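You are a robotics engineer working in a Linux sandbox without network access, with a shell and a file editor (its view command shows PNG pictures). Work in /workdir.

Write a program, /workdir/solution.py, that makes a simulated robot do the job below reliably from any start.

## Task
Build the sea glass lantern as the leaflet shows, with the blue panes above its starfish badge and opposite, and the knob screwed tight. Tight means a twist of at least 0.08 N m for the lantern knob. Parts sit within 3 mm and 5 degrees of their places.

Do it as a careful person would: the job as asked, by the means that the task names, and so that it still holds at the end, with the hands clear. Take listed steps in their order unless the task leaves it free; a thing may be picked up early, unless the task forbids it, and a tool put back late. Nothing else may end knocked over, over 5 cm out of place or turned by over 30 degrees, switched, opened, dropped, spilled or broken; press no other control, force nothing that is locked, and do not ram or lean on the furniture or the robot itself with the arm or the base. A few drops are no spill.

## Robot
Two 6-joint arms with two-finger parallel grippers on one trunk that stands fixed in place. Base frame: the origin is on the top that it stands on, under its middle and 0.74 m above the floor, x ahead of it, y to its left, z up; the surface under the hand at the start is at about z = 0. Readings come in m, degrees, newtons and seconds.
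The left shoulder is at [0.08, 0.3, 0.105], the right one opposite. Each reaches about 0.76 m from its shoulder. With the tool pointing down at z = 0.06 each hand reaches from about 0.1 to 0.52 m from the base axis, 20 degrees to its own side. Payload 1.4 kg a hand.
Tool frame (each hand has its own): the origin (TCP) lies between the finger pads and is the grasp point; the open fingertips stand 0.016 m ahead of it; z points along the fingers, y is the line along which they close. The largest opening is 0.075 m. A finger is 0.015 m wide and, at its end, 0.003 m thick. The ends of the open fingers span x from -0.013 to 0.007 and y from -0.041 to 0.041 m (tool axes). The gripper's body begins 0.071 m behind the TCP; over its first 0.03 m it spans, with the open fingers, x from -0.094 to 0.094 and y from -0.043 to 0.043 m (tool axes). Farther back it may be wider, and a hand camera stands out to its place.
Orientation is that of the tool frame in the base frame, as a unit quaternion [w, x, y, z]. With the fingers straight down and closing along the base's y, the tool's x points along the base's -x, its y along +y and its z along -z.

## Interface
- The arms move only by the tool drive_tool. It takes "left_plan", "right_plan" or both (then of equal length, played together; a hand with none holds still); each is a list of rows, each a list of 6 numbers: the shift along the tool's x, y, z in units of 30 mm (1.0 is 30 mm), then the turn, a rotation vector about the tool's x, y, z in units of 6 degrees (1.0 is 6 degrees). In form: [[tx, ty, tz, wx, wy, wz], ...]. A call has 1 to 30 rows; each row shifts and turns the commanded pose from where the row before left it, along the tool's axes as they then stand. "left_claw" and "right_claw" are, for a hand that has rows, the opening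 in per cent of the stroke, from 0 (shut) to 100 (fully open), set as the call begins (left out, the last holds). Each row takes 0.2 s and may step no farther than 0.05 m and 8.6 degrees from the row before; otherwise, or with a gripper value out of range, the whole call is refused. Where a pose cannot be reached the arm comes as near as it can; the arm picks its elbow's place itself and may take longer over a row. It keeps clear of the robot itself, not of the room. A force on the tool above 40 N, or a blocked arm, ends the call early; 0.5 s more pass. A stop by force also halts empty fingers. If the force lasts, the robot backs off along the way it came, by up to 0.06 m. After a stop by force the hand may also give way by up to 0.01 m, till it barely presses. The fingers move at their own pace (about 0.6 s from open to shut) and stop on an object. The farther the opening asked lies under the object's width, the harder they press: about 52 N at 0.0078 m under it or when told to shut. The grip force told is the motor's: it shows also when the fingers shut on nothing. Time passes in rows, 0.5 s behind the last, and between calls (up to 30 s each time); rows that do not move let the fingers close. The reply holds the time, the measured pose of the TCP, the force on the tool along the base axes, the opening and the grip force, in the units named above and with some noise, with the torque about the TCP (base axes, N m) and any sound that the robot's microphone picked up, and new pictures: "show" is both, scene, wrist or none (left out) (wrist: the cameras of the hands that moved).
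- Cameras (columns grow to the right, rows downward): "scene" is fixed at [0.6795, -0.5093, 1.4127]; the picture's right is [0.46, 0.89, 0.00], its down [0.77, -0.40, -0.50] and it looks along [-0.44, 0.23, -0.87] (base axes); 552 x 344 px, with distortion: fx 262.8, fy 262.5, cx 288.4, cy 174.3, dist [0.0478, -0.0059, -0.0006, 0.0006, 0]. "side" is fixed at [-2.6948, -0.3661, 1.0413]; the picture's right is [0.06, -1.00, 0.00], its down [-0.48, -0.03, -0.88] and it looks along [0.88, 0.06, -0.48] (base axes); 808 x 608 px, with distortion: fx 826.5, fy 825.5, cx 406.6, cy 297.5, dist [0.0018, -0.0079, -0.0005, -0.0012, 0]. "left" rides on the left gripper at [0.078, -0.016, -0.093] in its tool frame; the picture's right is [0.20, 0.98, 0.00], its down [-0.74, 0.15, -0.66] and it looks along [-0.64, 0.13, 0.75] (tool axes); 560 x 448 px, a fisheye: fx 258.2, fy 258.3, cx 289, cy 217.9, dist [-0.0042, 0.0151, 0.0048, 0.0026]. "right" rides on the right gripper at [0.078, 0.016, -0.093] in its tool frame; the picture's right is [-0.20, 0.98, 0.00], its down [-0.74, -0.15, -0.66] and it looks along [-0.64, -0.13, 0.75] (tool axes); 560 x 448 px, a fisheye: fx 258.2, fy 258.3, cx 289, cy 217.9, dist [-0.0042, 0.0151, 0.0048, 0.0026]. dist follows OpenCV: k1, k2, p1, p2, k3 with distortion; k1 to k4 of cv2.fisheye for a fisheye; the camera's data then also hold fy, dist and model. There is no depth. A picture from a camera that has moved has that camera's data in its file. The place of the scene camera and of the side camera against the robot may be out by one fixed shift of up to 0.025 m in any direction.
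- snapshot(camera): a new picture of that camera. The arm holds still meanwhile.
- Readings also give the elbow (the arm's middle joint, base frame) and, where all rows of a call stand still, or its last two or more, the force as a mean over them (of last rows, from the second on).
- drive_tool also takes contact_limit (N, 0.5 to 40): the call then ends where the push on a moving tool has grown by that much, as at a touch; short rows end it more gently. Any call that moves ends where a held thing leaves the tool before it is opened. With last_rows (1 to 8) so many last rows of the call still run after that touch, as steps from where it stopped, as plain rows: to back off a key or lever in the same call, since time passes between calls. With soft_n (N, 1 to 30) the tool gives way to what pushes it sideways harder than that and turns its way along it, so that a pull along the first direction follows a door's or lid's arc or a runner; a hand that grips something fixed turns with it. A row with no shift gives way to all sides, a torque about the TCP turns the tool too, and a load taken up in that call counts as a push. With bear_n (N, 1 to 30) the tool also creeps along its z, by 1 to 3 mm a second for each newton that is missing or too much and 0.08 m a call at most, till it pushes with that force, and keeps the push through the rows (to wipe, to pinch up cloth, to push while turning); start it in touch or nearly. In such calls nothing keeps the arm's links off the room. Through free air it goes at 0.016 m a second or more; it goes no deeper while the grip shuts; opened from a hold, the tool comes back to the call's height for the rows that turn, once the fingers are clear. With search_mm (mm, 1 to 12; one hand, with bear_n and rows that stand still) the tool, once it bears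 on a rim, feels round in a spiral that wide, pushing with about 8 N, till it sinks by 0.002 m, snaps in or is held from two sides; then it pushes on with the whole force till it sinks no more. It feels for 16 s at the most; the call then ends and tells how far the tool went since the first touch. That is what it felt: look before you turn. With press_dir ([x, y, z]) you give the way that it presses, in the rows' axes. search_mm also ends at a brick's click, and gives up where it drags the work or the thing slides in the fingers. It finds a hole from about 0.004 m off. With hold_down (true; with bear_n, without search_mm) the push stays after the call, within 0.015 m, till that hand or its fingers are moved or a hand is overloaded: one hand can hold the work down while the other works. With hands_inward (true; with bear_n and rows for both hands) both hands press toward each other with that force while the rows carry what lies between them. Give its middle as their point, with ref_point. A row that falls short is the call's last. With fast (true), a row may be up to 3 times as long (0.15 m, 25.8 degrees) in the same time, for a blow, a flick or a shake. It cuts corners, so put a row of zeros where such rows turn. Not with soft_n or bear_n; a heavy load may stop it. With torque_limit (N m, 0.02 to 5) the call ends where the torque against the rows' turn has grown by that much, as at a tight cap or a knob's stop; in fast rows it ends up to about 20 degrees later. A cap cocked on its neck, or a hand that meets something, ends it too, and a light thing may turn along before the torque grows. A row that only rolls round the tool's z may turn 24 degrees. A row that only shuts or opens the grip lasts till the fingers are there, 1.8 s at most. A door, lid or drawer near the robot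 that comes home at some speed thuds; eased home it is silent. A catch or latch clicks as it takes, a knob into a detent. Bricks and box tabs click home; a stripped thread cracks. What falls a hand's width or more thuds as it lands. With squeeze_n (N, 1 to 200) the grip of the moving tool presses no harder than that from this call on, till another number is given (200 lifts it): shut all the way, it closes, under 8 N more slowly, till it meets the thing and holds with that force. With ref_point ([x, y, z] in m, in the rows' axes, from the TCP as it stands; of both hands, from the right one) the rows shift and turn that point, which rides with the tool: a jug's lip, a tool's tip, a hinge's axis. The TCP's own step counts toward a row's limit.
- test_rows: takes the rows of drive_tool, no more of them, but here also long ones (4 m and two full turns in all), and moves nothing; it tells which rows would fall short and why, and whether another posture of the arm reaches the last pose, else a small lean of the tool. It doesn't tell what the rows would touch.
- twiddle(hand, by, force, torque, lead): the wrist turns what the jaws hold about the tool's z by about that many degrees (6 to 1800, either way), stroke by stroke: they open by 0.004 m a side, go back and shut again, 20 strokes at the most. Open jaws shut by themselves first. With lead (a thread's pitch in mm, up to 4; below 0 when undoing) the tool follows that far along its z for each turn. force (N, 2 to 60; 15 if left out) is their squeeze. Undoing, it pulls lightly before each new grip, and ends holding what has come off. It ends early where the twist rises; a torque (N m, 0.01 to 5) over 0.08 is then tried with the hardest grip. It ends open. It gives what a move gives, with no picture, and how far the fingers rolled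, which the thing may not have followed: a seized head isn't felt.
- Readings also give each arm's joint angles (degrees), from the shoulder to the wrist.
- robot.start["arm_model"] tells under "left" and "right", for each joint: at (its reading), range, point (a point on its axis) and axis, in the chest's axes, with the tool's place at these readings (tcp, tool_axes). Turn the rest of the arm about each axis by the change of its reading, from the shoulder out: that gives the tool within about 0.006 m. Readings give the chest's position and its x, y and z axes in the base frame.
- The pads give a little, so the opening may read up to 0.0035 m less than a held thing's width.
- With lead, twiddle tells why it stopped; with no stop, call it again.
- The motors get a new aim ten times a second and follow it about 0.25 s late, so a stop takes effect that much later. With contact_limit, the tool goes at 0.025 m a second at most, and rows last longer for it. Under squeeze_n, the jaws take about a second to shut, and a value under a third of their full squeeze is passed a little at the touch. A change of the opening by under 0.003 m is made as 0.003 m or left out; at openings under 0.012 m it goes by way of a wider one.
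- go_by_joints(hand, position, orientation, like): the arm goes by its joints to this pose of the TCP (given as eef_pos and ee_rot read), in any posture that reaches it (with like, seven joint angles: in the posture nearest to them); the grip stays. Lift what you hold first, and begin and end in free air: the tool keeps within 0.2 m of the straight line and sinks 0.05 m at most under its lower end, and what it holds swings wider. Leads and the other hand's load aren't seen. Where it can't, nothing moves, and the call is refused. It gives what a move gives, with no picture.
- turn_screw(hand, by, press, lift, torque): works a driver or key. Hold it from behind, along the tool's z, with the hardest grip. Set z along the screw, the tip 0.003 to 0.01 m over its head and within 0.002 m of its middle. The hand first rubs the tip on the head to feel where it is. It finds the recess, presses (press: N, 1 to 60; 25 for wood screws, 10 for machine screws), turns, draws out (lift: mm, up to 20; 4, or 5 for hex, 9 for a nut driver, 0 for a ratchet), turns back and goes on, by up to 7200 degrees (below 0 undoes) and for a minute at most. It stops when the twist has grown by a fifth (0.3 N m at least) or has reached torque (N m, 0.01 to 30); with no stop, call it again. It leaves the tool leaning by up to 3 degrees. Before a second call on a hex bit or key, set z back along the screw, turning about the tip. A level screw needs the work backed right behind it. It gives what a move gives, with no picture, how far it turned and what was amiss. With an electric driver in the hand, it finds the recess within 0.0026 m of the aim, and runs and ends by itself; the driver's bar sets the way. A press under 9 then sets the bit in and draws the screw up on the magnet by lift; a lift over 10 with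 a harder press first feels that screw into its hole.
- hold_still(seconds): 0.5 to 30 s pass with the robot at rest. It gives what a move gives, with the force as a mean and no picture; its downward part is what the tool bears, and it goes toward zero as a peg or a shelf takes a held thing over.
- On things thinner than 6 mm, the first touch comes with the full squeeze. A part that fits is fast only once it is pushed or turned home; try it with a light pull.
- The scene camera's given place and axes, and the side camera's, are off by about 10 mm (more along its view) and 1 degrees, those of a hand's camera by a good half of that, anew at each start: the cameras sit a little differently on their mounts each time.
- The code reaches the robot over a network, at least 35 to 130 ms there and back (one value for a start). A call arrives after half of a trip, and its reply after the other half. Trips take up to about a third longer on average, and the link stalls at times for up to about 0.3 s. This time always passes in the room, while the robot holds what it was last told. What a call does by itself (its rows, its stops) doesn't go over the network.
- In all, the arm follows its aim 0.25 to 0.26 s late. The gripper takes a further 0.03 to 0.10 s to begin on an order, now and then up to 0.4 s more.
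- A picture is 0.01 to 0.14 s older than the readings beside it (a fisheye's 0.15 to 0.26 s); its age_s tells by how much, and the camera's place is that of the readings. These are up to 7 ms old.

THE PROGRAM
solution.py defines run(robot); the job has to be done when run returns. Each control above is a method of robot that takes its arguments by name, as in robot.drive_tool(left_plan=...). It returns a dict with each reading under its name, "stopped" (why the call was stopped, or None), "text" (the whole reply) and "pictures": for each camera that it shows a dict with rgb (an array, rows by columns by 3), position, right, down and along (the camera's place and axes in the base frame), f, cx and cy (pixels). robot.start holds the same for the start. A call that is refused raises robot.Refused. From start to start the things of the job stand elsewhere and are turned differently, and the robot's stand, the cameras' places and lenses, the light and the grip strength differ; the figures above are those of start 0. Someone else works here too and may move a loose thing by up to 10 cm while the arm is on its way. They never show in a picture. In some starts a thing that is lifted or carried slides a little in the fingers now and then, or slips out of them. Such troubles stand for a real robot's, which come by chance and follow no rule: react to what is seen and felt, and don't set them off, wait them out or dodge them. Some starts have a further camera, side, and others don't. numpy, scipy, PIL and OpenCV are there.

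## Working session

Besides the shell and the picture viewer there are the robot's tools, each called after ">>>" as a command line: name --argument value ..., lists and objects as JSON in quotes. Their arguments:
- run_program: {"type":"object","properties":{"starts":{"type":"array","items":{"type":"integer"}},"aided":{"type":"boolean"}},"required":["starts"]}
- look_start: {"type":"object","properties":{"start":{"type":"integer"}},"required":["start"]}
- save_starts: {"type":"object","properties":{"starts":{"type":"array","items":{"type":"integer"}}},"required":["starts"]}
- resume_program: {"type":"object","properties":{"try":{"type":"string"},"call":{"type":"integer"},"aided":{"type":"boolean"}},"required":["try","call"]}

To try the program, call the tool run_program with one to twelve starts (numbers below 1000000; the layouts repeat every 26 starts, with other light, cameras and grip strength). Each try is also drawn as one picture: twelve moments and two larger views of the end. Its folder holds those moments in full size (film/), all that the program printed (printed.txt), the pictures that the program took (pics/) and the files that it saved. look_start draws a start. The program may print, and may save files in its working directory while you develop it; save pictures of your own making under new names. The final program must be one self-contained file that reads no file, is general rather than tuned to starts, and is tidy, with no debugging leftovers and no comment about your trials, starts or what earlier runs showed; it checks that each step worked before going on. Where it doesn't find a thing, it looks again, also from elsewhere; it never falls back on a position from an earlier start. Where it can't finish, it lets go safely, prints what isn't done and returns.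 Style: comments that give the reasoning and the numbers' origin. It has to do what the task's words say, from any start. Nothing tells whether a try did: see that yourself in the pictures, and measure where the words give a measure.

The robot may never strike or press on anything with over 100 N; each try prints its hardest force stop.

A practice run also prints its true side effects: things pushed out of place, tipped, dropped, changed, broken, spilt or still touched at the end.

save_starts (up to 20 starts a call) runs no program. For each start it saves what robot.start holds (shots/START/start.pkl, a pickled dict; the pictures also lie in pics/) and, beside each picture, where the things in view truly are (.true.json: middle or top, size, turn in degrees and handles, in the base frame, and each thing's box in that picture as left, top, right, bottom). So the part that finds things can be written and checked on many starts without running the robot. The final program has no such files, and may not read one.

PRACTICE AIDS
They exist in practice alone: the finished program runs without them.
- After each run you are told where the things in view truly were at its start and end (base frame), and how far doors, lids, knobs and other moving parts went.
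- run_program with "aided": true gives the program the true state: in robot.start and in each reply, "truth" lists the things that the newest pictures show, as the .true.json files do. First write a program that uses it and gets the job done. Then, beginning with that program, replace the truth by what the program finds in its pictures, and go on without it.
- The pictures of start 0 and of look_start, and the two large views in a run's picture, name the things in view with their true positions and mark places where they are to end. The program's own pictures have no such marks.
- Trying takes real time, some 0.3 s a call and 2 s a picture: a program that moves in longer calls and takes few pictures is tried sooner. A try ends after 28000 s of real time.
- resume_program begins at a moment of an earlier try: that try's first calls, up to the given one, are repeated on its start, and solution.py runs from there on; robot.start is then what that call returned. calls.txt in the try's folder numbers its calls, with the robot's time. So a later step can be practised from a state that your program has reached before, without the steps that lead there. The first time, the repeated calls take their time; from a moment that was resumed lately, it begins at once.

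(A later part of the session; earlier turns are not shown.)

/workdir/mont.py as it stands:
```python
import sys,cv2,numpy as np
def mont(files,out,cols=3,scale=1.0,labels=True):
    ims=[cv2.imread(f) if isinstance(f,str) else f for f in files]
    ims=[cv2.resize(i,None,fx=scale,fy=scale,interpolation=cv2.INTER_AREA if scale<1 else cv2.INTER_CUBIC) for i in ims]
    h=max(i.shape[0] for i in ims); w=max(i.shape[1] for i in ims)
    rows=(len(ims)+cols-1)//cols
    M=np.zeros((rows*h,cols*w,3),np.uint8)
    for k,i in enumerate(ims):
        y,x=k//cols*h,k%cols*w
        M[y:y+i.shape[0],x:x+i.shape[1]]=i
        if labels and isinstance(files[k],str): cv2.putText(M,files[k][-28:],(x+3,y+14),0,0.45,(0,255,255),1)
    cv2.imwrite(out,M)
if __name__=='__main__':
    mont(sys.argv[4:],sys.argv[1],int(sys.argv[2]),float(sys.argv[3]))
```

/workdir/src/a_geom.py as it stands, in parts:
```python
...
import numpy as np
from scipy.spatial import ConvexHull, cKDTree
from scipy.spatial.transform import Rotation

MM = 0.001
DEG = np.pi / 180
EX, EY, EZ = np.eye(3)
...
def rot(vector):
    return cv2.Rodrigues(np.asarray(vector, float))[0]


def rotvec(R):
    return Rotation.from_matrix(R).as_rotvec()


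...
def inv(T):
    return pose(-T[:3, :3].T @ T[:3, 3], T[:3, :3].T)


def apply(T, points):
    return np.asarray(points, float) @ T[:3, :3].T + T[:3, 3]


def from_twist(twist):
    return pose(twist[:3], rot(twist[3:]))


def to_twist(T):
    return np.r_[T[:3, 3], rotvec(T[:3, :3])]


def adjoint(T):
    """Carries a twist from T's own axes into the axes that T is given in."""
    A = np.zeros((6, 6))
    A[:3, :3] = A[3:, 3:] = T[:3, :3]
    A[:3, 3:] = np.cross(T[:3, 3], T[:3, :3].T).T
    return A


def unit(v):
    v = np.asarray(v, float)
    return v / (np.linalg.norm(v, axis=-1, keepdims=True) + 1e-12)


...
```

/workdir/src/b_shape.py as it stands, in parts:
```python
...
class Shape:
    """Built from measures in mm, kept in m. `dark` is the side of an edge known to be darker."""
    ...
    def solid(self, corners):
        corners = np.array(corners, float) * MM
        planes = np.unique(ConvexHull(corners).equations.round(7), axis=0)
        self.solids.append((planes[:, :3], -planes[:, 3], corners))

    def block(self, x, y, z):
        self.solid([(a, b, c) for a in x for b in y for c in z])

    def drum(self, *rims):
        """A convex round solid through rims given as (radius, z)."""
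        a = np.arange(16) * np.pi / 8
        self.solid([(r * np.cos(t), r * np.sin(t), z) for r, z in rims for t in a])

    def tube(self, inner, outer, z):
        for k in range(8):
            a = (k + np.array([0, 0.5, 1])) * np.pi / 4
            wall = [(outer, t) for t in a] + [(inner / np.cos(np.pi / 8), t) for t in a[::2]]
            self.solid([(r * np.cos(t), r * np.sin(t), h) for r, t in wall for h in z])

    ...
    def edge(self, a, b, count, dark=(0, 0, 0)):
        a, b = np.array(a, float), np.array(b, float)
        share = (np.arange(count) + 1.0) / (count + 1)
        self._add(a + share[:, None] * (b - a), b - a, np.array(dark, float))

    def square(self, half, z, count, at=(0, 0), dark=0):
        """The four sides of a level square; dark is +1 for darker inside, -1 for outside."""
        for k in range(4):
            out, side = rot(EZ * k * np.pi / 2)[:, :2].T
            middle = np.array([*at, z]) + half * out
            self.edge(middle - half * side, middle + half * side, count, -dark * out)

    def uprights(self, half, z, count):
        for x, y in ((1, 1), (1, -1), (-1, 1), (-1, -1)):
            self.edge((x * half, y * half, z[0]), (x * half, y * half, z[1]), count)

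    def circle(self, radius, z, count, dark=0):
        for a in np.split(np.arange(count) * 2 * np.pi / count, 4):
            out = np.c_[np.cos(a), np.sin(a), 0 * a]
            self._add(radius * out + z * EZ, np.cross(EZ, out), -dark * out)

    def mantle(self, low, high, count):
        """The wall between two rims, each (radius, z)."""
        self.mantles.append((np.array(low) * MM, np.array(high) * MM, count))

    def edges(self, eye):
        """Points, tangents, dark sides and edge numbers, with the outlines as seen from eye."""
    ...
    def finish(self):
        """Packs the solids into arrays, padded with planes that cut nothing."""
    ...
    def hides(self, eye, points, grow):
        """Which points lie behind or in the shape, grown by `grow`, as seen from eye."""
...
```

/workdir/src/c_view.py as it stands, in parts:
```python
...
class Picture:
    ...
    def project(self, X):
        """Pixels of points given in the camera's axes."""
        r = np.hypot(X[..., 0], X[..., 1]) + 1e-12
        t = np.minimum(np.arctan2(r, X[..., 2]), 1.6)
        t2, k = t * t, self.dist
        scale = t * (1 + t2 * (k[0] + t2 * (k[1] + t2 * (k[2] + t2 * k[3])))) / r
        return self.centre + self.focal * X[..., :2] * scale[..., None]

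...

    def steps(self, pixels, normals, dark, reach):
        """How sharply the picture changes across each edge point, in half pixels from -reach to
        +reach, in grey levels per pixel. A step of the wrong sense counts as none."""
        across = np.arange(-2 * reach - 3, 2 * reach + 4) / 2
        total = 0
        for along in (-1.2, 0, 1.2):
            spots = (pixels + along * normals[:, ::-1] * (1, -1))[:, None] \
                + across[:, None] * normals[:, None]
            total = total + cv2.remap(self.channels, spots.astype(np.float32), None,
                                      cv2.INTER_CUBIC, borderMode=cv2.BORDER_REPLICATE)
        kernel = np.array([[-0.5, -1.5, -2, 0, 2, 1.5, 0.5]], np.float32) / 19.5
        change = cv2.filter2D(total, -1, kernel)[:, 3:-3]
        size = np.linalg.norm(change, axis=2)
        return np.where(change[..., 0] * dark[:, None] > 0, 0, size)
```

View /workdir/v/a.png

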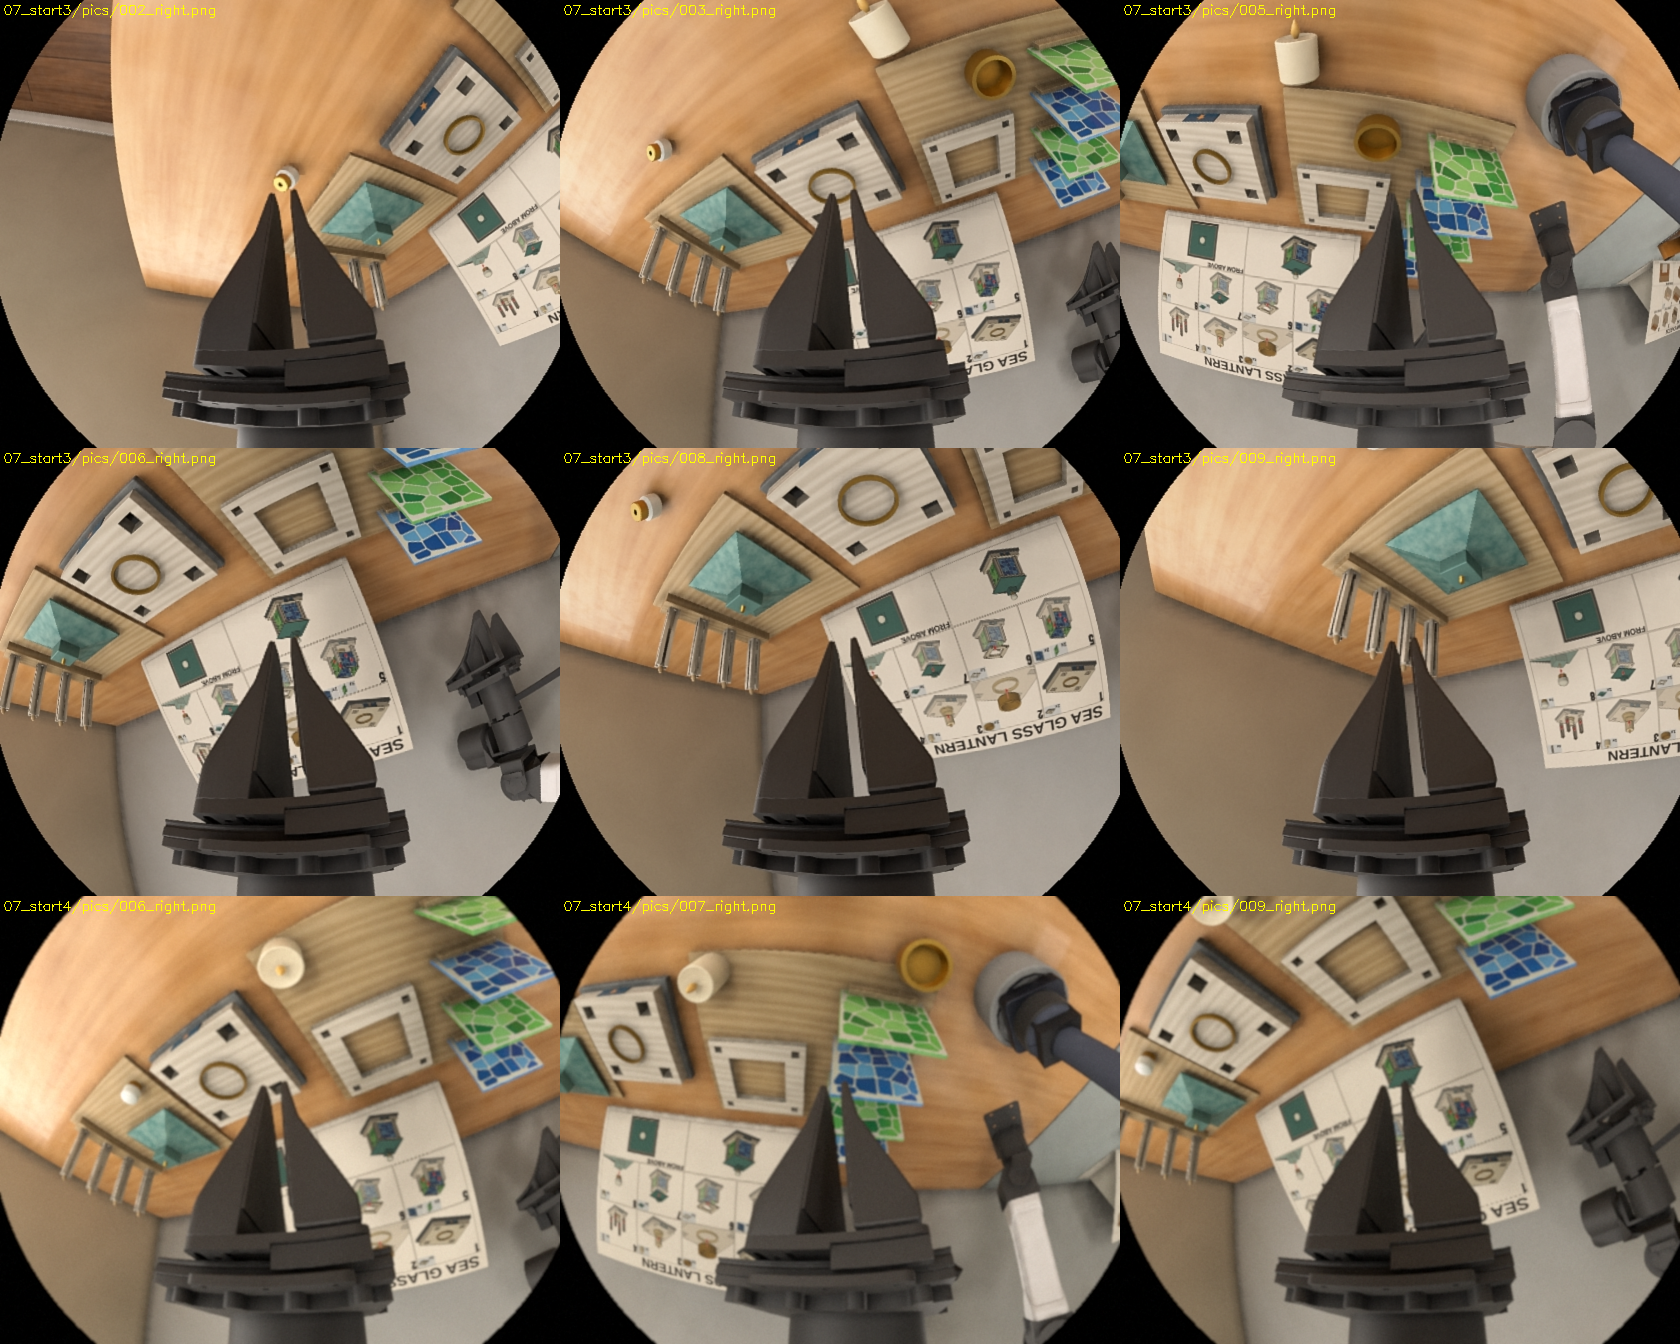

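View /workdir/v/b.png

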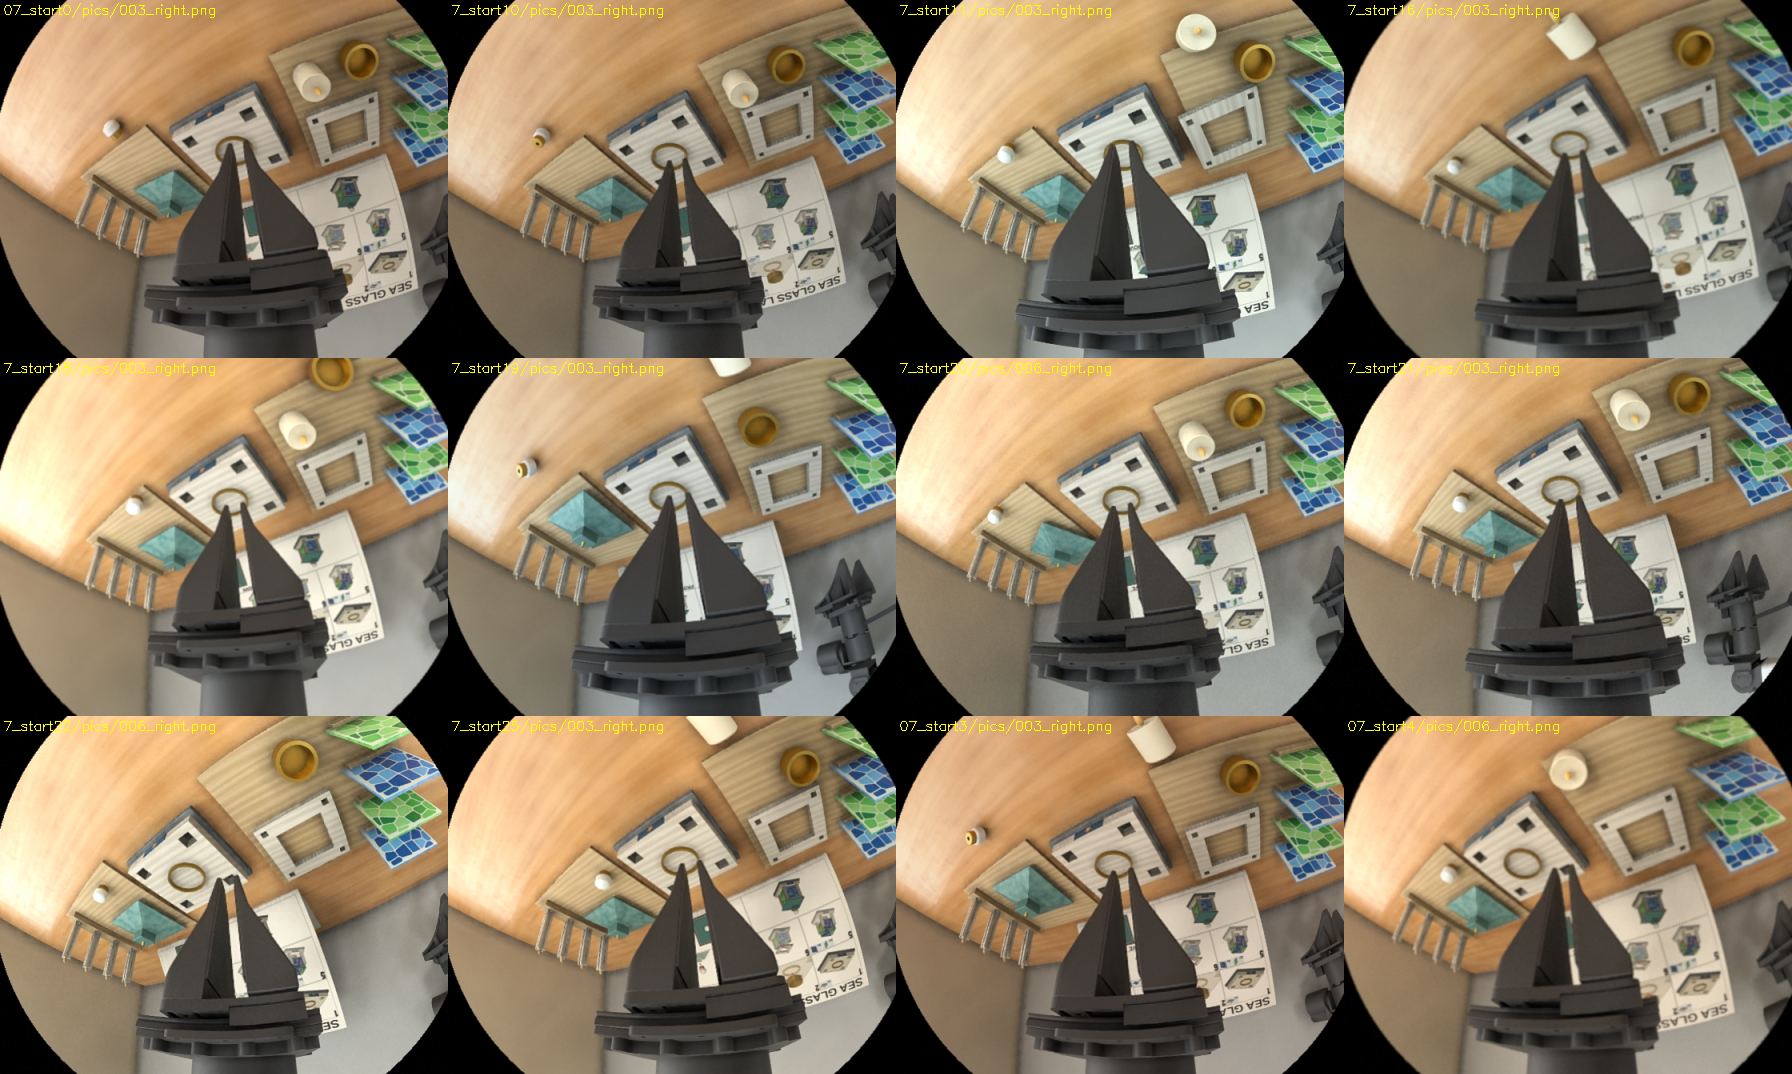

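```bash
cd /workdir; python - <<'E'
import re
s=open('src/a_geom.py').read()
s=s.replace("from scipy.spatial import ConvexHull, cKDTree\n","from scipy.linalg import block_diag\nfrom scipy.spatial import ConvexHull\n")
s=s.replace('''def apply(T, points):
    return np.asarray(points, float) @ T[:3, :3].T + T[:3, 3]
''','''def apply(T, points):
    """Points under one pose, or under each of a stack of poses."""
    moved = np.asarray(points, T.dtype) @ np.swapaxes(T[..., :3, :3], -1, -2)
    return moved + (T[..., None, :3, 3] if np.ndim(points) > 1 else T[..., :3, 3])
''')
open('src/a_geom.py','w').write(s)
s=open('src/c_view.py').read()
i=s.index('    def steps(')
s=s[:i]+'''    def peaks(self, pixels, normals, dark, reach):
        """The sharpest steps within `reach` pixels across each edge point: their offsets and
        their strengths (0 to 1). A step of the wrong sense counts as none."""
        across = np.arange(-2 * reach - 3, 2 * reach + 4) / 2
        total = 0
        for along in (-1.2, 0, 1.2):
            spots = (pixels + along * normals[:, ::-1] * (1, -1))[:, None] \\
                + across[:, None] * normals[:, None]
            total = total + cv2.remap(self.channels, spots.astype(np.float32), None,
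                                      cv2.INTER_CUBIC, borderMode=cv2.BORDER_REPLICATE)
        kernel = np.array([[-0.5, -1.5, -2, 0, 2, 1.5, 0.5]], np.float32) / 19.5
        change = cv2.filter2D(total, -1, kernel)[:, 3:-3]           # grey levels per pixel
        size = np.where(change[..., 0] * dark[:, None] > 0, 0, np.linalg.norm(change, axis=2))
        before, top, after = size[:, :-2], size[:, 1:-1], size[:, 2:]
        where = across[4:-4] + 0.25 * (before - after) / np.minimum(before - 2 * top + after, -1e-6)
        # Grain gives steps of about 1.5; a plain edge gives 5 to 40.
        strength = ((top > before) & (top >= after)) * np.clip((top - 1.5) / (top + 5), 0, 1)
        best = np.argsort(-strength, 1)[:, :2 + reach // 3]
        return (np.take_along_axis(a, best, 1).astype(np.float32)
                for a in (where.clip(-reach, reach), strength))
'''
open('src/c_view.py','w').write(s)
E
cat > src/e_belief.py <<'E'


# ----------------------------------------------------------------------------------------------
# What is believed: one Kalman filter over the arm's faults and the poses of all things.
# ----------------------------------------------------------------------------------------------

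def spread(shift_mm, turn_deg):
    """The covariance of a twist, from standard deviations (one, or one for each axis)."""
    sigma = np.r_[np.ones(3) * shift_mm * MM, np.ones(3) * turn_deg * DEG]
    return np.diag(sigma ** 2)


class Belief:
    def __init__(self):
        self.cov = np.zeros((0, 0))
        self.members = []

    def add(self, member, cov):
        self.members.append(member)
        self.cov = block_diag(self.cov, cov)
        return slice(len(self.cov) - len(cov), len(self.cov))

    def relation(self, frame, thing):
        """The thing's pose in a frame (None: the table's), and how the state bears on it."""
        if frame is None:
            return thing.pose(), thing.gain()
        T = inv(frame.pose()) @ thing.pose()
        return T, thing.gain() - adjoint(inv(T)) @ frame.gain()

    def learn(self, gain, info, pull):
        """Takes in a measurement of gain @ state, given in information form."""
        PH = self.cov @ gain.T
        K = PH @ np.linalg.inv(np.eye(len(info)) + info @ gain @ PH)
        step = K @ pull
        self.cov -= K @ info @ PH.T
        self.cov = (self.cov + self.cov.T) / 2
        for member in self.members:
            member.nudge(step[member.slot])


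class Thing:
    """A pose that rides on a parent (None: the table), with a shape."""

    def __init__(self, belief, name, shape, parent=None, local=np.eye(4), cov=np.zeros((6, 6))):
        self.belief, self.name, self.shape = belief, name, shape
        self.parent, self.local = parent, local
        self.slot = belief.add(self, cov)

    def nudge(self, step):
        self.local = self.local @ from_twist(step)

    def pose(self):
        return self.local if self.parent is None else self.parent.pose() @ self.local

    def gain(self):
        if self.parent is None:
            H = np.zeros((6, len(self.belief.cov)))
        else:
            H = adjoint(inv(self.local)) @ self.parent.gain()
        H[:, self.slot] += np.eye(6)
        return H

    def put(self, parent, local, cov):
        """Forgets where the thing was."""
        self.parent, self.local = parent, local
        self.belief.cov[self.slot, :] = self.belief.cov[:, self.slot] = 0
        self.loosen(cov)

    def loosen(self, cov):
        self.belief.cov[self.slot, self.slot] += cov

    def hand_over(self, parent):
        """Lets the thing ride on another parent from now on."""
        self.local, H = self.belief.relation(parent, self)
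        self.parent = parent
        P = self.belief.cov
        P[self.slot, :] = H @ P
        P[:, self.slot] = P @ H.T

    def confine(self, frame, local, cov):
        """Learns that the thing lies at `local` in a frame, within cov."""
        T, H = self.belief.relation(frame, self)
        info = np.linalg.inv(cov)
        self.belief.learn(H, info, info @ to_twist(inv(T) @ local))

    def rides_on(self, other):
        return self is other or (isinstance(self.parent, Thing) and self.parent.rides_on(other)) \
            or self.parent is other
E
cat > src/f_chain.py <<'E'


# ----------------------------------------------------------------------------------------------
# The arm's chain. "Read" joint angles are the motors'; "true" ones include the arm's faults.
# ----------------------------------------------------------------------------------------------

def reading_pose(reply, hand):
    w, x, y, z = reply[hand + "_ee_rot"]
    return pose(reply[hand + "_eef_pos"], Rotation.from_quat([x, y, z, w]).as_matrix())


class Chain:
    def __init__(self, start, hand):
        model, chest = start["arm_model"][hand], np.array(start["chest position"])
        self.hand = hand
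        self.used = [k for k, (low, high) in enumerate(model["range"]) if high > low]
        self.zero, self.limits, axes, points = (np.array(model[key], float)[self.used]
                                                for key in ("at", "range", "axis", "point"))
        self.axes, self.points = unit(axes), points + chest
        self.tool = pose(model["tcp"] + chest,
                         Rotation.from_matrix(np.transpose(model["tool_axes"])).as_matrix())
        self.screws = np.zeros((6, 4, 4))
        self.screws[:, :3, :3] = np.cross(np.eye(3), self.axes[:, None])
        self.screws[:, :3, 3] = np.cross(self.points, self.axes)

    def links(self, q, mount=np.eye(4)):
        """For joint angles (..., 6): the tool's pose, and each joint's point and axis."""
        a = ((q - self.zero) * DEG)[..., None, None]
        T = np.eye(4) + np.sin(a) * self.screws + (1 - np.cos(a)) * (self.screws @ self.screws)
        T[..., 0, :, :] = mount @ T[..., 0, :, :]
        for k in range(1, 6):
            T[..., k, :, :] = T[..., k - 1, :, :] @ T[..., k, :, :]
        points = (T[..., :3, :3] @ self.points[..., None])[..., 0] + T[..., :3, 3]
        return T[..., 5, :, :] @ self.tool, points, (T[..., :3, :3] @ self.axes[..., None])[..., 0]

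    def jacobian(self, q, mount=np.eye(4)):
        """The tool's pose, and its shift and turn along the table's axes per degree."""
        T, points, axes = self.links(q, mount)
        J = np.concatenate([np.cross(axes, T[..., None, :3, 3] - points), axes], -1)
        return T, np.swapaxes(J, -1, -2) * DEG

    def solve(self, targets, q, mount=np.eye(4), limits=None):
        """Joint angles for a stack of poses, from a first guess, and which poses were reached."""
        low, high = (self.limits if limits is None else limits).T
        q = np.broadcast_to(q, (len(targets), 6)).copy()
        scale = np.array([1, 1, 1, 0.2, 0.2, 0.2])      # a turn counts by the hand's length
        active = np.arange(len(q))
        for _ in range(25):
            T, J = self.jacobian(q[active], mount)
            turn = targets[active, :3, :3] @ np.swapaxes(T[:, :3, :3], 1, 2)
            miss = np.c_[targets[active, :3, 3] - T[:, :3, 3], rotvec(turn)] * scale
            far = np.abs(miss).max(1) > 0.02 * MM
            active, miss, J = active[far], miss[far], J[far] * scale[:, None]
            if not len(active):
                break
            Jt = np.swapaxes(J, 1, 2)
            step = np.linalg.solve(Jt @ J + 1e-9 * np.eye(6), Jt @ miss[..., None])[..., 0]
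            step *= 25 / np.maximum(np.abs(step).max(1, keepdims=True), 25)
            q[active] = np.clip(q[active] + step, low, high)
        return q, ~np.isin(np.arange(len(q)), active)

    def read(self, reply):
        """The joint angles, sharpened by the tool's pose, which is told with finer digits."""
        q = np.array(reply[self.hand + "_joint angles"])[self.used]
        T, J = self.jacobian(q)
        told = reading_pose(reply, self.hand)
        miss = np.r_[told[:3, 3] - T[:3, 3], rotvec(told[:3, :3] @ T[:3, :3].T)]
        W = np.linalg.inv(spread(0.1, 0.05))
        return q + np.linalg.solve(J.T @ W @ J + np.eye(6) / 0.05 ** 2, J.T @ W @ miss)


class Tool:
    """The tool's true frame. Its unknowns: the twist of the arm's mount; for each joint an offset,
    a scale error and a sag under gravity; and a rest that changes as the joints move (play)."""
    PLAY = np.array([0.1, 0.1, 0.12, 0.15, 0.15, 0.15])     # degrees

    def __init__(self, belief, chain, q):
        self.belief, self.chain, self.q = belief, chain, q
        self.mount, self.faults = np.eye(4), np.zeros(24)
        self.foot = pose(chain.points[0])
        sigma = np.r_[[1.8] * 6, [0.3] * 6, 0, 0.1, 0.12, 0.4, 0.4, 0, self.PLAY]
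        self.slot = belief.add(self, block_diag(spread(3, 0.7), np.diag(sigma ** 2)))
        self.known = None

    def nudge(self, step):
        self.mount = self.mount @ self.foot @ from_twist(step[:6]) @ inv(self.foot)
        self.faults = self.faults + step[6:]
        self.known = None

    def terms(self, q):
        """What each of a joint's four faults is multiplied with: (..., 4, 6)."""
        T, points, axes = self.chain.links(q)
        # Rough masses: 1 kg at the elbow, 0.6 kg at the wrist, 1.1 kg in the hand.
        masses = [(1.0, points[..., 2, :], 2), (0.6, points[..., 3, :], 3),
                  (1.1, apply(T, (-0.044, 0, -0.12)), 6)]
        torque = sum(9.8 * m * np.cross(axes, at[..., None, :] - points)[..., 2] * (np.arange(6) < n)
                     for m, at, n in masses)
        one = np.ones_like(torque)
        return np.stack([one, (q - self.chain.zero) * DEG, -torque, one], -2)

    def bend(self, q):
        """True minus read joint angles."""
        return (self.terms(q) * self.faults.reshape(4, 6)).sum(-2)

    def stand_at(self, q):
        """The joints now read q. The play is forgotten over some 15 degrees of travel."""
        keep = np.exp(-np.abs(q - self.q) / 15 - np.abs(q - self.q).max() / 60)
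        play = slice(self.slot.stop - 6, self.slot.stop)
        P = self.belief.cov
        P[play, :] *= keep[:, None]
        P[:, play] *= keep
        P[play, play] += np.diag((1 - keep ** 2) * self.PLAY ** 2)
        self.faults[-6:] *= keep
        self.q, self.known = q, None

    def pose_at(self, q):
        return self.chain.links(q + self.bend(q), self.mount)[0]

    def pose(self):
        if self.known is None:
            self.known = self.pose_at(self.q)
        return self.known

    def gain(self):
        T, J = self.chain.jacobian(self.q + self.bend(self.q), self.mount)
        J = block_diag(T[:3, :3].T, T[:3, :3].T) @ J
        H = np.zeros((6, len(self.belief.cov)))
        H[:, self.slot] = np.hstack([adjoint(inv(T) @ self.mount @ self.foot)]
                                    + [J * term for term in self.terms(self.q)])
        return H
E
cat > src/g_fit.py <<'E'


# ----------------------------------------------------------------------------------------------
# Fitting a shape's edges to a picture.
# ----------------------------------------------------------------------------------------------

class Outline:
    """The edge points of a shape that a picture shows, with the shape at pose T in the camera's
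    axes and `others` (shape, pose) standing in the way."""

    def __init__(self, picture, shape, T, others):
        eye = inv(T)[:3, 3]
        points, tangents, dark, line = shape.edges(eye)
        X = apply(T, points)
        keep = np.flatnonzero(picture.at(picture.valid, picture.project(X)))
        keep = keep[~shape.hides(eye, points[keep], -0.15 * MM)]
        for other, place in others:
            if len(keep):
                back = inv(place)
                keep = keep[~other.hides(back[:3, 3], apply(back, X[keep]), 0.4 * MM)]
        pixels = picture.project(X[keep])
        # Pixels per metre along each of the shape's axes.
        slope = np.stack([picture.project(X[keep] + 1e-6 * T[:3, k]) - pixels
                          for k in range(3)], 2) / 1e-6
        along = (slope @ tangents[keep, :, None])[..., 0]
        scale = picture.focal[0] / np.linalg.norm(X[keep], axis=1)
        sideways = np.linalg.norm(along, axis=1) > 0.3 * scale      # not seen end on
        keep, slope, along = keep[sideways], slope[sideways], unit(along[sideways])
        self.points, self.tangents, self.line = points[keep], tangents[keep], line[keep]
        self.pixels, self.normals = pixels[sideways], np.c_[-along[:, 1], along[:, 0]]
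        across = (self.normals[:, None] @ slope)[:, 0]
        self.dark = np.sign((across * dark[keep]).sum(1))
        self.slope = np.c_[across, np.cross(self.points, across)]     # pixels per twist
        # The points of one edge share their errors, so a long edge counts as a few points.
        self.weight = (3 / np.maximum(np.bincount(self.line)[self.line], 3)) ** 0.7
        # Two edges side by side blur into one, which lies at neither's place.
        apart = self.pixels[:, None] - self.pixels
        self.crowded = ((self.line[:, None] != self.line)
                        & (np.abs(self.normals @ self.normals.T) > 0.95)
                        & (np.abs(apart @ self.normals[..., None])[..., 0] < 3)
                        & (np.abs(apart @ along[..., None])[..., 0] < 7)).any(1)
        self.blur = np.hypot(np.where(self.crowded, 1.1, 0.5), 0.2 * MM * scale[sideways])


def align(A, peaks, strength, weight, blur, starts, rounds):
    """Finds the step u, a priori normal with unit spread, that brings the edge points (moved by
    A @ u pixels) onto peaks. All starts are drawn toward their nearest peaks, each round with
    less added blur and fewer starts left."""
    u = starts
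    for extra, count in rounds:
        width = np.hypot(blur, extra).astype(np.float32)
        miss = (peaks - (u @ A.T).astype(np.float32)[..., None]) / width[:, None]
        like = strength * np.exp(-0.5 * np.minimum(miss * miss, 50))
        score = np.log(1 + like.max(2) / 0.1) @ weight - 0.5 * (u * u).sum(1)
        best = np.argsort(-score)[:count]
        like = like[best]
        total = like.sum(2) + 1e-12
        aim = (like * peaks).sum(2) / total
        w = weight * total / (total + 0.1) * np.minimum(total * 3, 1) / width ** 2
        info = (A.T * w[:, None]) @ A
        pull = (w * aim) @ A
        u = np.linalg.solve(info + np.eye(6), pull[..., None])[..., 0]
    return u[0], score[best[0]], w[0], aim[0], total[0]


class Fit:
    """The pose near `expected` (covariance cov) at which the shape's edges match the picture.
    match: the share of edge points found; score: the evidence for this pose."""

    def __init__(self, picture, shape, expected, cov, others):
        values, vectors = np.linalg.eigh(cov)
        root = vectors * np.sqrt(np.maximum(values, 0))
        random = np.random.default_rng(0)
        self.pose, self.match, self.score, self.seen = expected, 0.0, 0.0, 0.0
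        u, share, last = np.zeros(6), 1.0, False
        while True:
            outline = Outline(picture, shape, self.pose, others)
            if len(outline.pixels) < 6:
                return
            A = outline.slope @ root
            doubt = share * np.percentile(np.linalg.norm(A, axis=1), 80)        # pixels
            peaks, strength = picture.peaks(outline.pixels, outline.normals, outline.dark,
                                            int(np.clip(3 * doubt + 2, 4, 30)))
            starts = u + share * 1.3 * random.normal(size=(int(min(100 * doubt, 700)) + 1, 6))
            starts[0] = u
            rounds = [(doubt / 2, 40), (doubt / 3, 30), (doubt / 5, 15), (doubt / 8, 8),
                      (doubt / 16, 3), (doubt / 16, 1)]
            u, score, w, aim, found = align(A, peaks + (A @ u).astype(np.float32)[:, None], strength,
                                            outline.weight, outline.blur, starts, rounds)
            self.pose = expected @ from_twist(root @ u)
            if last:
                break
            last = doubt < 4
            share *= 0 if last else 0.3
        self.outline, self.step, self.score = outline, root @ u, score
        self.misses = np.where(found > 0.02, aim - A @ u, np.nan)
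        self.seen = outline.weight.sum()
        self.match = np.minimum(found * 3, 1) @ outline.weight / self.seen
        self.info = (outline.slope.T * w) @ outline.slope
        self.pull = (w * aim) @ outline.slope

    def teach(self, belief, gain):
        """Passes the fit on, allowing for faults of the shape, the lens and the linear model."""
        floor = spread(0.12 + 0.03 * np.linalg.norm(self.step[:3]) / MM,
                       0.08 + 0.03 * np.linalg.norm(self.step[3:]) / DEG)
        soften = np.linalg.inv(np.eye(6) + self.info @ floor)
        belief.learn(gain, soften @ self.info, soften @ self.pull)
E
cat > src/d_parts.py <<'E'


# ----------------------------------------------------------------------------------------------
# The kit's parts and the hand, in mm as measured in close pictures. Each part's origin is the
# middle of its underside.
# ----------------------------------------------------------------------------------------------

CORNERS = ((1, 1), (-1, 1), (-1, -1), (1, -1))
PITCH = 48          # of the posts, from the lantern's middle
DECK = 32           # the base's top
BOARD = 8           # the boards' thickness
SLOTS = (-84, -28, 28, 84)


def base_shape():
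    s = Shape()
    s.block((-75, 75), (-75, 75), (0, 13))
    s.block((-68, 68), (-68, 68), (13, DECK))
    s.tube(26, 28.7, (DECK, 38))
    s.square(75, 13, 20)
    s.square(75, 0, 10)
    s.square(68, DECK, 24)
    s.square(68, 13, 14, dark=-1)
    for x, y in CORNERS:
        s.square(9.15, DECK, 4, (x * PITCH, y * PITCH), dark=1)
    s.circle(26, 38, 24)
    s.circle(28.7, 38, 24)
    s.circle(26, DECK, 24, dark=-1)
    s.circle(28.7, DECK, 24, dark=1)
    return s.finish()


def board_shape(racks):
    s = Shape()
    s.block((-130, 130), (-120, 120), (0, BOARD))
    s.rectangle((-130, 130), (-120, 120), BOARD)
    s.rectangle((-130, 130), (-120, 120), 0)
    for x, y, top in racks:
        s.block(x, y, (BOARD, top))
        s.rectangle(x, y, top)
    return s.finish()


def post_shape():
    s = Shape()
    s.block((-9, 9), (-9, 9), (0, 112.4))
    s.drum((4, 112.4), (4, 116), (1.5, 122.5))
    s.uprights(9, (0, 112.4), 16)
    for k in range(4):
        out, side = rot(EZ * k * np.pi / 2)[:, :2].T
        s.edge(9 * out - 9 * side, 9 * out + 9 * side, 4)
        for e in (-1, 1):
            groove = 9 * out + 2.2 * e * side
            s.edge(groove + 18 * EZ, groove + 104 * EZ, 12, dark=-e * side)
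            s.edge(9 * out + 4 * e * side + 112.4 * EZ, 9 * (out + e * side) + 112.4 * EZ, 2)
    s.mantle((4, 112.4), (4, 117), 3)
    return s.finish()


def pane_shape():
    s = Shape()
    s.block((-42.5, 42.5), (-2, 2), (0, 94))
    for y in (-2, 2):
        for z in (0, 94):
            s.edge((-42.5, y, z), (42.5, y, z), 14)
        for x in (-42.5, 42.5):
            s.edge((x, y, 0), (x, y, 94), 14)
    return s.finish()


def frame_shape():
    s = Shape()
    for e in (-1, 1):
        s.block((-60, 60), (36 * e, 60 * e), (0, 10))
        s.block((36 * e, 60 * e), (-36, 36), (0, 10))
    for z in (0, 10):
        s.square(60, z, 18)
        s.square(36, z, 12)
    s.uprights(60, (0, 10), 2)
    for x, y in CORNERS:
        s.square(4.6, 10, 2, (x * PITCH, y * PITCH), dark=1)
    return s.finish()


def roof_shape():
    s = Shape()
    s.solid([(x * r, y * r, z) for x, y in CORNERS for r, z in ((64, 9), (64, 10.5), (17.6, 35))])
    s.block((-35, 35), (-35, 35), (0, 9))
    s.block((-17.6, 17.6), (-17.6, 17.6), (35, 52))
    s.drum((2.7, 52), (2.7, 61))
    s.square(64, 10.5, 20)
    s.square(17.6, 52, 6)
    s.square(17.6, 35, 6)
    s.uprights(17.6, (35, 52), 4)
    for x, y in CORNERS:
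        s.edge((64 * x, 64 * y, 10.5), (17.6 * x, 17.6 * y, 35), 10)
    s.mantle((2.7, 52), (2.7, 61), 4)
    return s.finish()


def holder_shape():
    s = Shape()
    s.tube(20.3, 25, (0, 22))
    s.drum((25, 0), (25, 3))
    s.circle(25, 22, 40)
    s.circle(20.3, 22, 32)
    s.circle(25, 0, 32)
    s.circle(20.3, 3, 24)
    s.mantle((25, 0), (25, 22), 6)
    return s.finish()


def candle_shape():
    s = Shape()
    s.drum((19, 0), (19, 41))
    s.drum((2, 41), (4, 48), (1, 58))
    s.circle(19, 41, 32)
    s.circle(19, 0, 32)
    s.mantle((19, 0), (19, 41), 10)
    return s.finish()


def knob_shape():
    s = Shape()
    s.drum((10.5, 0), (10.5, 12))
    s.drum((13.5, 12), (13.5, 25.5), (9, 31))
    s.circle(10.5, 0, 20)
    s.circle(13.5, 12, 24)
    s.circle(13.5, 25.5, 24)
    s.circle(9, 31, 16)
    s.mantle((10.5, 0), (10.5, 12), 3)
    s.mantle((13.5, 12), (13.5, 25.5), 5)
    s.mantle((13.5, 25.5), (9, 31), 2)
    return s.finish()


def hand_shape(opening):
    """Fingers and gripper body in the tool's axes; the opening in mm."""
    s = Shape()
    for side in (-1, 1):
        def at(x, y, z):
            return x, side * (y + opening / 2), z
        tip, kink, knee = at(6.6, 2.85, 15.8), at(6.6, 7.63, -11.2), at(6.6, 23.07, -48.3)
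        front, root = at(6.6, -0.73, 15.8), at(6.6, 3.9, -60)
        back, heel = at(-3.75, -0.73, 15.8), at(-48.7, 2.4, -32)
        waist = [kink, at(6.6, 0.9, -11.2), at(-29.1, 1, -11.2)]
        s.solid([tip, front, back, at(-3.75, 2.85, 15.8)] + waist)
        s.solid(waist + [knee, heel, root, at(6.6, 23, -63), at(-48.7, 20, -63), at(-48.7, 4, -63)])
        s.solid([heel] + [at(x, y, z) for x in (-48.7, -100) for y in (4, 20) for z in (-45, -63)])
        s.edge(tip, kink, 8, dark=-side * EY)
        s.edge(kink, knee, 12, dark=-side * EY)
        s.edge(tip, front, 2, dark=-EZ)
        s.edge(back, heel, 12, dark=EX)
        s.edge(front, root, 14)
    s.block((-100, 7), (-47, 47), (-90, -62))
    s.block((-71, -17), (-27, 27), (-190, -90))
    return s.finish()
E
python - <<'E'
s=open('/workdir/src/b_shape.py').read()
s=s.replace('''    def uprights(self''','''    def rectangle(self, x, y, z):
        for k in (0, 1):
            self.edge((x[0], y[k], z), (x[1], y[k], z), int(x[1] - x[0]) // 12 + 1)
            self.edge((x[k], y[0], z), (x[k], y[1], z), int(y[1] - y[0]) // 12 + 1)

    def uprights(self''')
open('/workdir/src/b_shape.py','w').write(s)
E
cat > dev.py <<'E'
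import pickle,glob,os,json,sys,time
for f in sorted(glob.glob('/workdir/src/[a-y]_*.py')): exec(compile(open(f).read(),f,'exec'))
from mont import mont
np.set_printoptions(precision=3,suppress=True,linewidth=190)
def load(run):
    log=pickle.load(open(f'{run}/log.pkl','rb'))
    files={c:sorted(glob.glob(f'{run}/pics/*_{c}.png'))[1:] for c in('left','right')}
    out=[];k={'left':0,'right':0}
    for l in log:
        for c,p in l['pics'].items():
            if c in k:
                f=files[c][k[c]];k[c]+=1
                out.append(dict(file=f,hand=c,meta={**p,'rgb':cv2.imread(f)[...,::-1]},l=l))
    return out
def start(s): return pickle.load(open(f'/workdir/shots/{s}/start.pkl','rb'))
def truth(s):
    th={}
    for k in (s%26,s%26+26):
      for f in glob.glob(f'/workdir/shots/{k}/pics/*.true.json'):
        for t in json.load(open(f))['things']: th[(t['name'],tuple(t['centre']))]=t
    return list(th.values())
def draw(pic,outs,scale=2):
    im=cv2.resize(pic.rgb[...,::-1].astype('u1'),None,fx=scale,fy=scale,interpolation=cv2.INTER_CUBIC)
    for o in outs:
        ms=getattr(o,'misses',None);o=getattr(o,'outline',o)
        if not hasattr(o,'pixels'): continue
        for k,p in enumerate(o.pixels):
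            col=(0,0,255) if ms is None or not abs(ms[k])<1 else (0,255,0)
            cv2.circle(im,tuple(((p+0.5)*scale*16-8).astype(int)),16,col,-1,cv2.LINE_AA,4)
    return im
E
cat > t.py <<'E'
from dev import *
ims=[]
for s in range(40):
    st=start(s);p=st['pictures']['right'];pic=Picture(p)
    X=inv(reading_pose(st,'right'))@pose(p['position'],Rotation.from_matrix(np.array([p['right'],p['down'],p['along']]).T).as_matrix())
    T=inv(X);A=adjoint(X);cov=A@spread((3.2,3.2,6.5),0.4)@A.T
    t=time.time();f=Fit(pic,hand_shape(st['right_grip_width']*1000),T,cov,[])
    d=to_twist(inv(X)@inv(f.pose))
    print(s,'%.2f %.1f %.1f'%(f.match,f.score,f.seen),d[:3]*1e3,d[3:]/DEG,'%.2f'%np.nanstd(f.misses),'%.2fs'%(time.time()-t))
    ims.append(draw(pic,[f]))
mont([i[300:800,200:1000] for i in ims[:4]],'v/a.png',2)
E
python t.py
```

```text
0 0.98 77.9 39.8 [-5.482  3.96   0.391] [-0.13  -0.215  0.367] 0.22 0.02s
1 0.97 76.1 39.8 [ 5.77   5.702 -9.624] [-0.262 -0.041 -0.055] 0.18 0.02s
2 0.94 76.6 39.8 [-0.233 -2.013  1.046] [-0.204  0.081  0.123] 0.27 0.02s
3 0.97 79.3 39.8 [ 1.171 -3.684  0.918] [-0.066  0.025  0.029] 0.23 0.02s
4 0.97 76.3 39.8 [ 6.877 -0.309 -1.424] [0.176 0.035 0.663] 0.24 0.02s
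5 0.93 74.5 39.8 [-0.222  3.348  8.672] [ 0.443  0.282 -0.231] 0.28 0.02s
6 0.96 78.0 39.8 [-2.212 -0.832 -5.439] [ 0.026 -0.075  0.491] 0.23 0.02s
7 0.97 77.5 39.8 [ 5.395 -2.47  -5.657] [ 0.069  0.292 -0.45 ] 0.22 0.02s
8 0.96 71.0 39.8 [  0.173  -8.942 -14.049] [ 0.341  0.347 -0.564] 0.27 0.02s
9 0.91 70.7 39.8 [-3.624  2.836  0.443] [-0.467 -0.213 -0.221] 0.37 0.02s
10 0.97 75.1 39.8 [ -0.207  -3.863 -15.338] [ 0.444  0.304 -0.182] 0.22 0.02s
11 0.91 74.0 39.8 [ 1.015  2.194 10.72 ] [-0.018 -0.001  0.284] 0.34 0.02s
12 0.95 77.0 39.8 [ -0.248  -0.56  -11.359] [-0.12   0.346  0.063] 0.28 0.02s
13 0.95 72.9 39.8 [-7.199 -3.939 14.477] [ 0.347 -0.025  0.019] 0.28 0.02s
14 0.95 74.5 39.8 [ 4.305 -5.816  1.001] [ 0.093  0.087 -0.062] 0.31 0.02s
15 0.90 68.4 39.8 [  3.075  -2.185 -11.933] [0.229 0.117 0.21 ] 0.26 0.02s
16 0.94 75.8 39.8 [-0.43  -2.044  4.342] [-0.025 -0.026  0.042] 0.25 0.02s
17 0.96 76.1 39.8 [-0.849  3.241  4.679] [-0.399  0.482 -0.268] 0.27 0.02s
18 0.97 77.6 39.8 [ -2.411   3.183 -12.185] [ 0.208 -0.101 -0.018] 0.26 0.02s
19 0.96 73.7 39.8 [-2.439  7.937  8.04 ] [ 0.041  0.507 -0.36 ] 0.29 0.02s
20 0.99 81.2 39.8 [ 0.523  2.114 -3.607] [0.185 0.441 0.632] 0.22 0.02s
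21 0.98 80.0 39.8 [2.946 4.573 7.477] [-0.162  0.193  0.299] 0.25 0.02s
22 0.99 81.1 39.8 [ 1.45  -7.219 -4.077] [ 0.206  0.229 -0.504] 0.20 0.02s
23 0.96 77.3 39.8 [ 1.299 -2.174  1.521] [ 0.218  0.32  -0.048] 0.31 0.02s
24 0.98 80.9 39.8 [ 3.407 -1.537  3.212] [0.107 0.149 0.075] 0.23 0.02s
25 0.96 76.1 39.8 [-7.78   2.896  4.831] [ 0.206 -0.217  0.226] 0.28 0.02s
26 0.95 78.1 39.8 [-1.51  -0.784  1.399] [ 0.471 -0.185  0.088] 0.34 0.02s
27 0.97 77.4 39.8 [ 0.416  3.137 -6.899] [ 0.021 -0.279  0.166] 0.21 0.02s
28 0.97 76.4 39.8 [ 7.772 -1.247  3.708] [-0.39   0.035 -0.406] 0.24 0.02s
29 0.95 76.1 39.8 [-4.897  2.549  3.278] [-0.194 -0.515  0.404] 0.32 0.02s
30 0.96 77.7 39.8 [ 1.935 -5.788 -0.611] [ 0.189 -0.149 -0.481] 0.30 0.02s
31 0.95 77.7 39.8 [0.537 1.374 2.201] [0.339 0.253 0.579] 0.29 0.02s
32 0.88 65.0 39.8 [-9.007 -3.145 11.365] [-0.132  0.247  0.034] 0.37 0.02s
33 0.94 77.0 39.8 [-0.437 -2.594  6.815] [ 0.156  0.103 -0.186] 0.32 0.02s
34 0.96 74.2 39.8 [ 2.574  6.792 -2.775] [ 0.229  0.358 -0.193] 0.26 0.02s
35 0.97 78.5 39.8 [ 2.655  0.884 -7.004] [0.184 0.62  0.305] 0.24 0.02s
36 0.94 76.6 39.8 [ 1.208 -2.066 -0.591] [0.066 0.102 0.312] 0.23 0.02s
37 0.94 73.8 39.8 [1.285 0.548 1.924] [0.086 0.589 0.112] 0.32 0.02s
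38 0.92 72.4 39.8 [ 2.105 -0.556  4.196] [-0.039 -0.08  -0.306] 0.31 0.02s
39 0.91 70.2 39.8 [ 0.413 -3.77  -1.478] [ 0.219  0.51  -0.164] 0.31 0.02s
```

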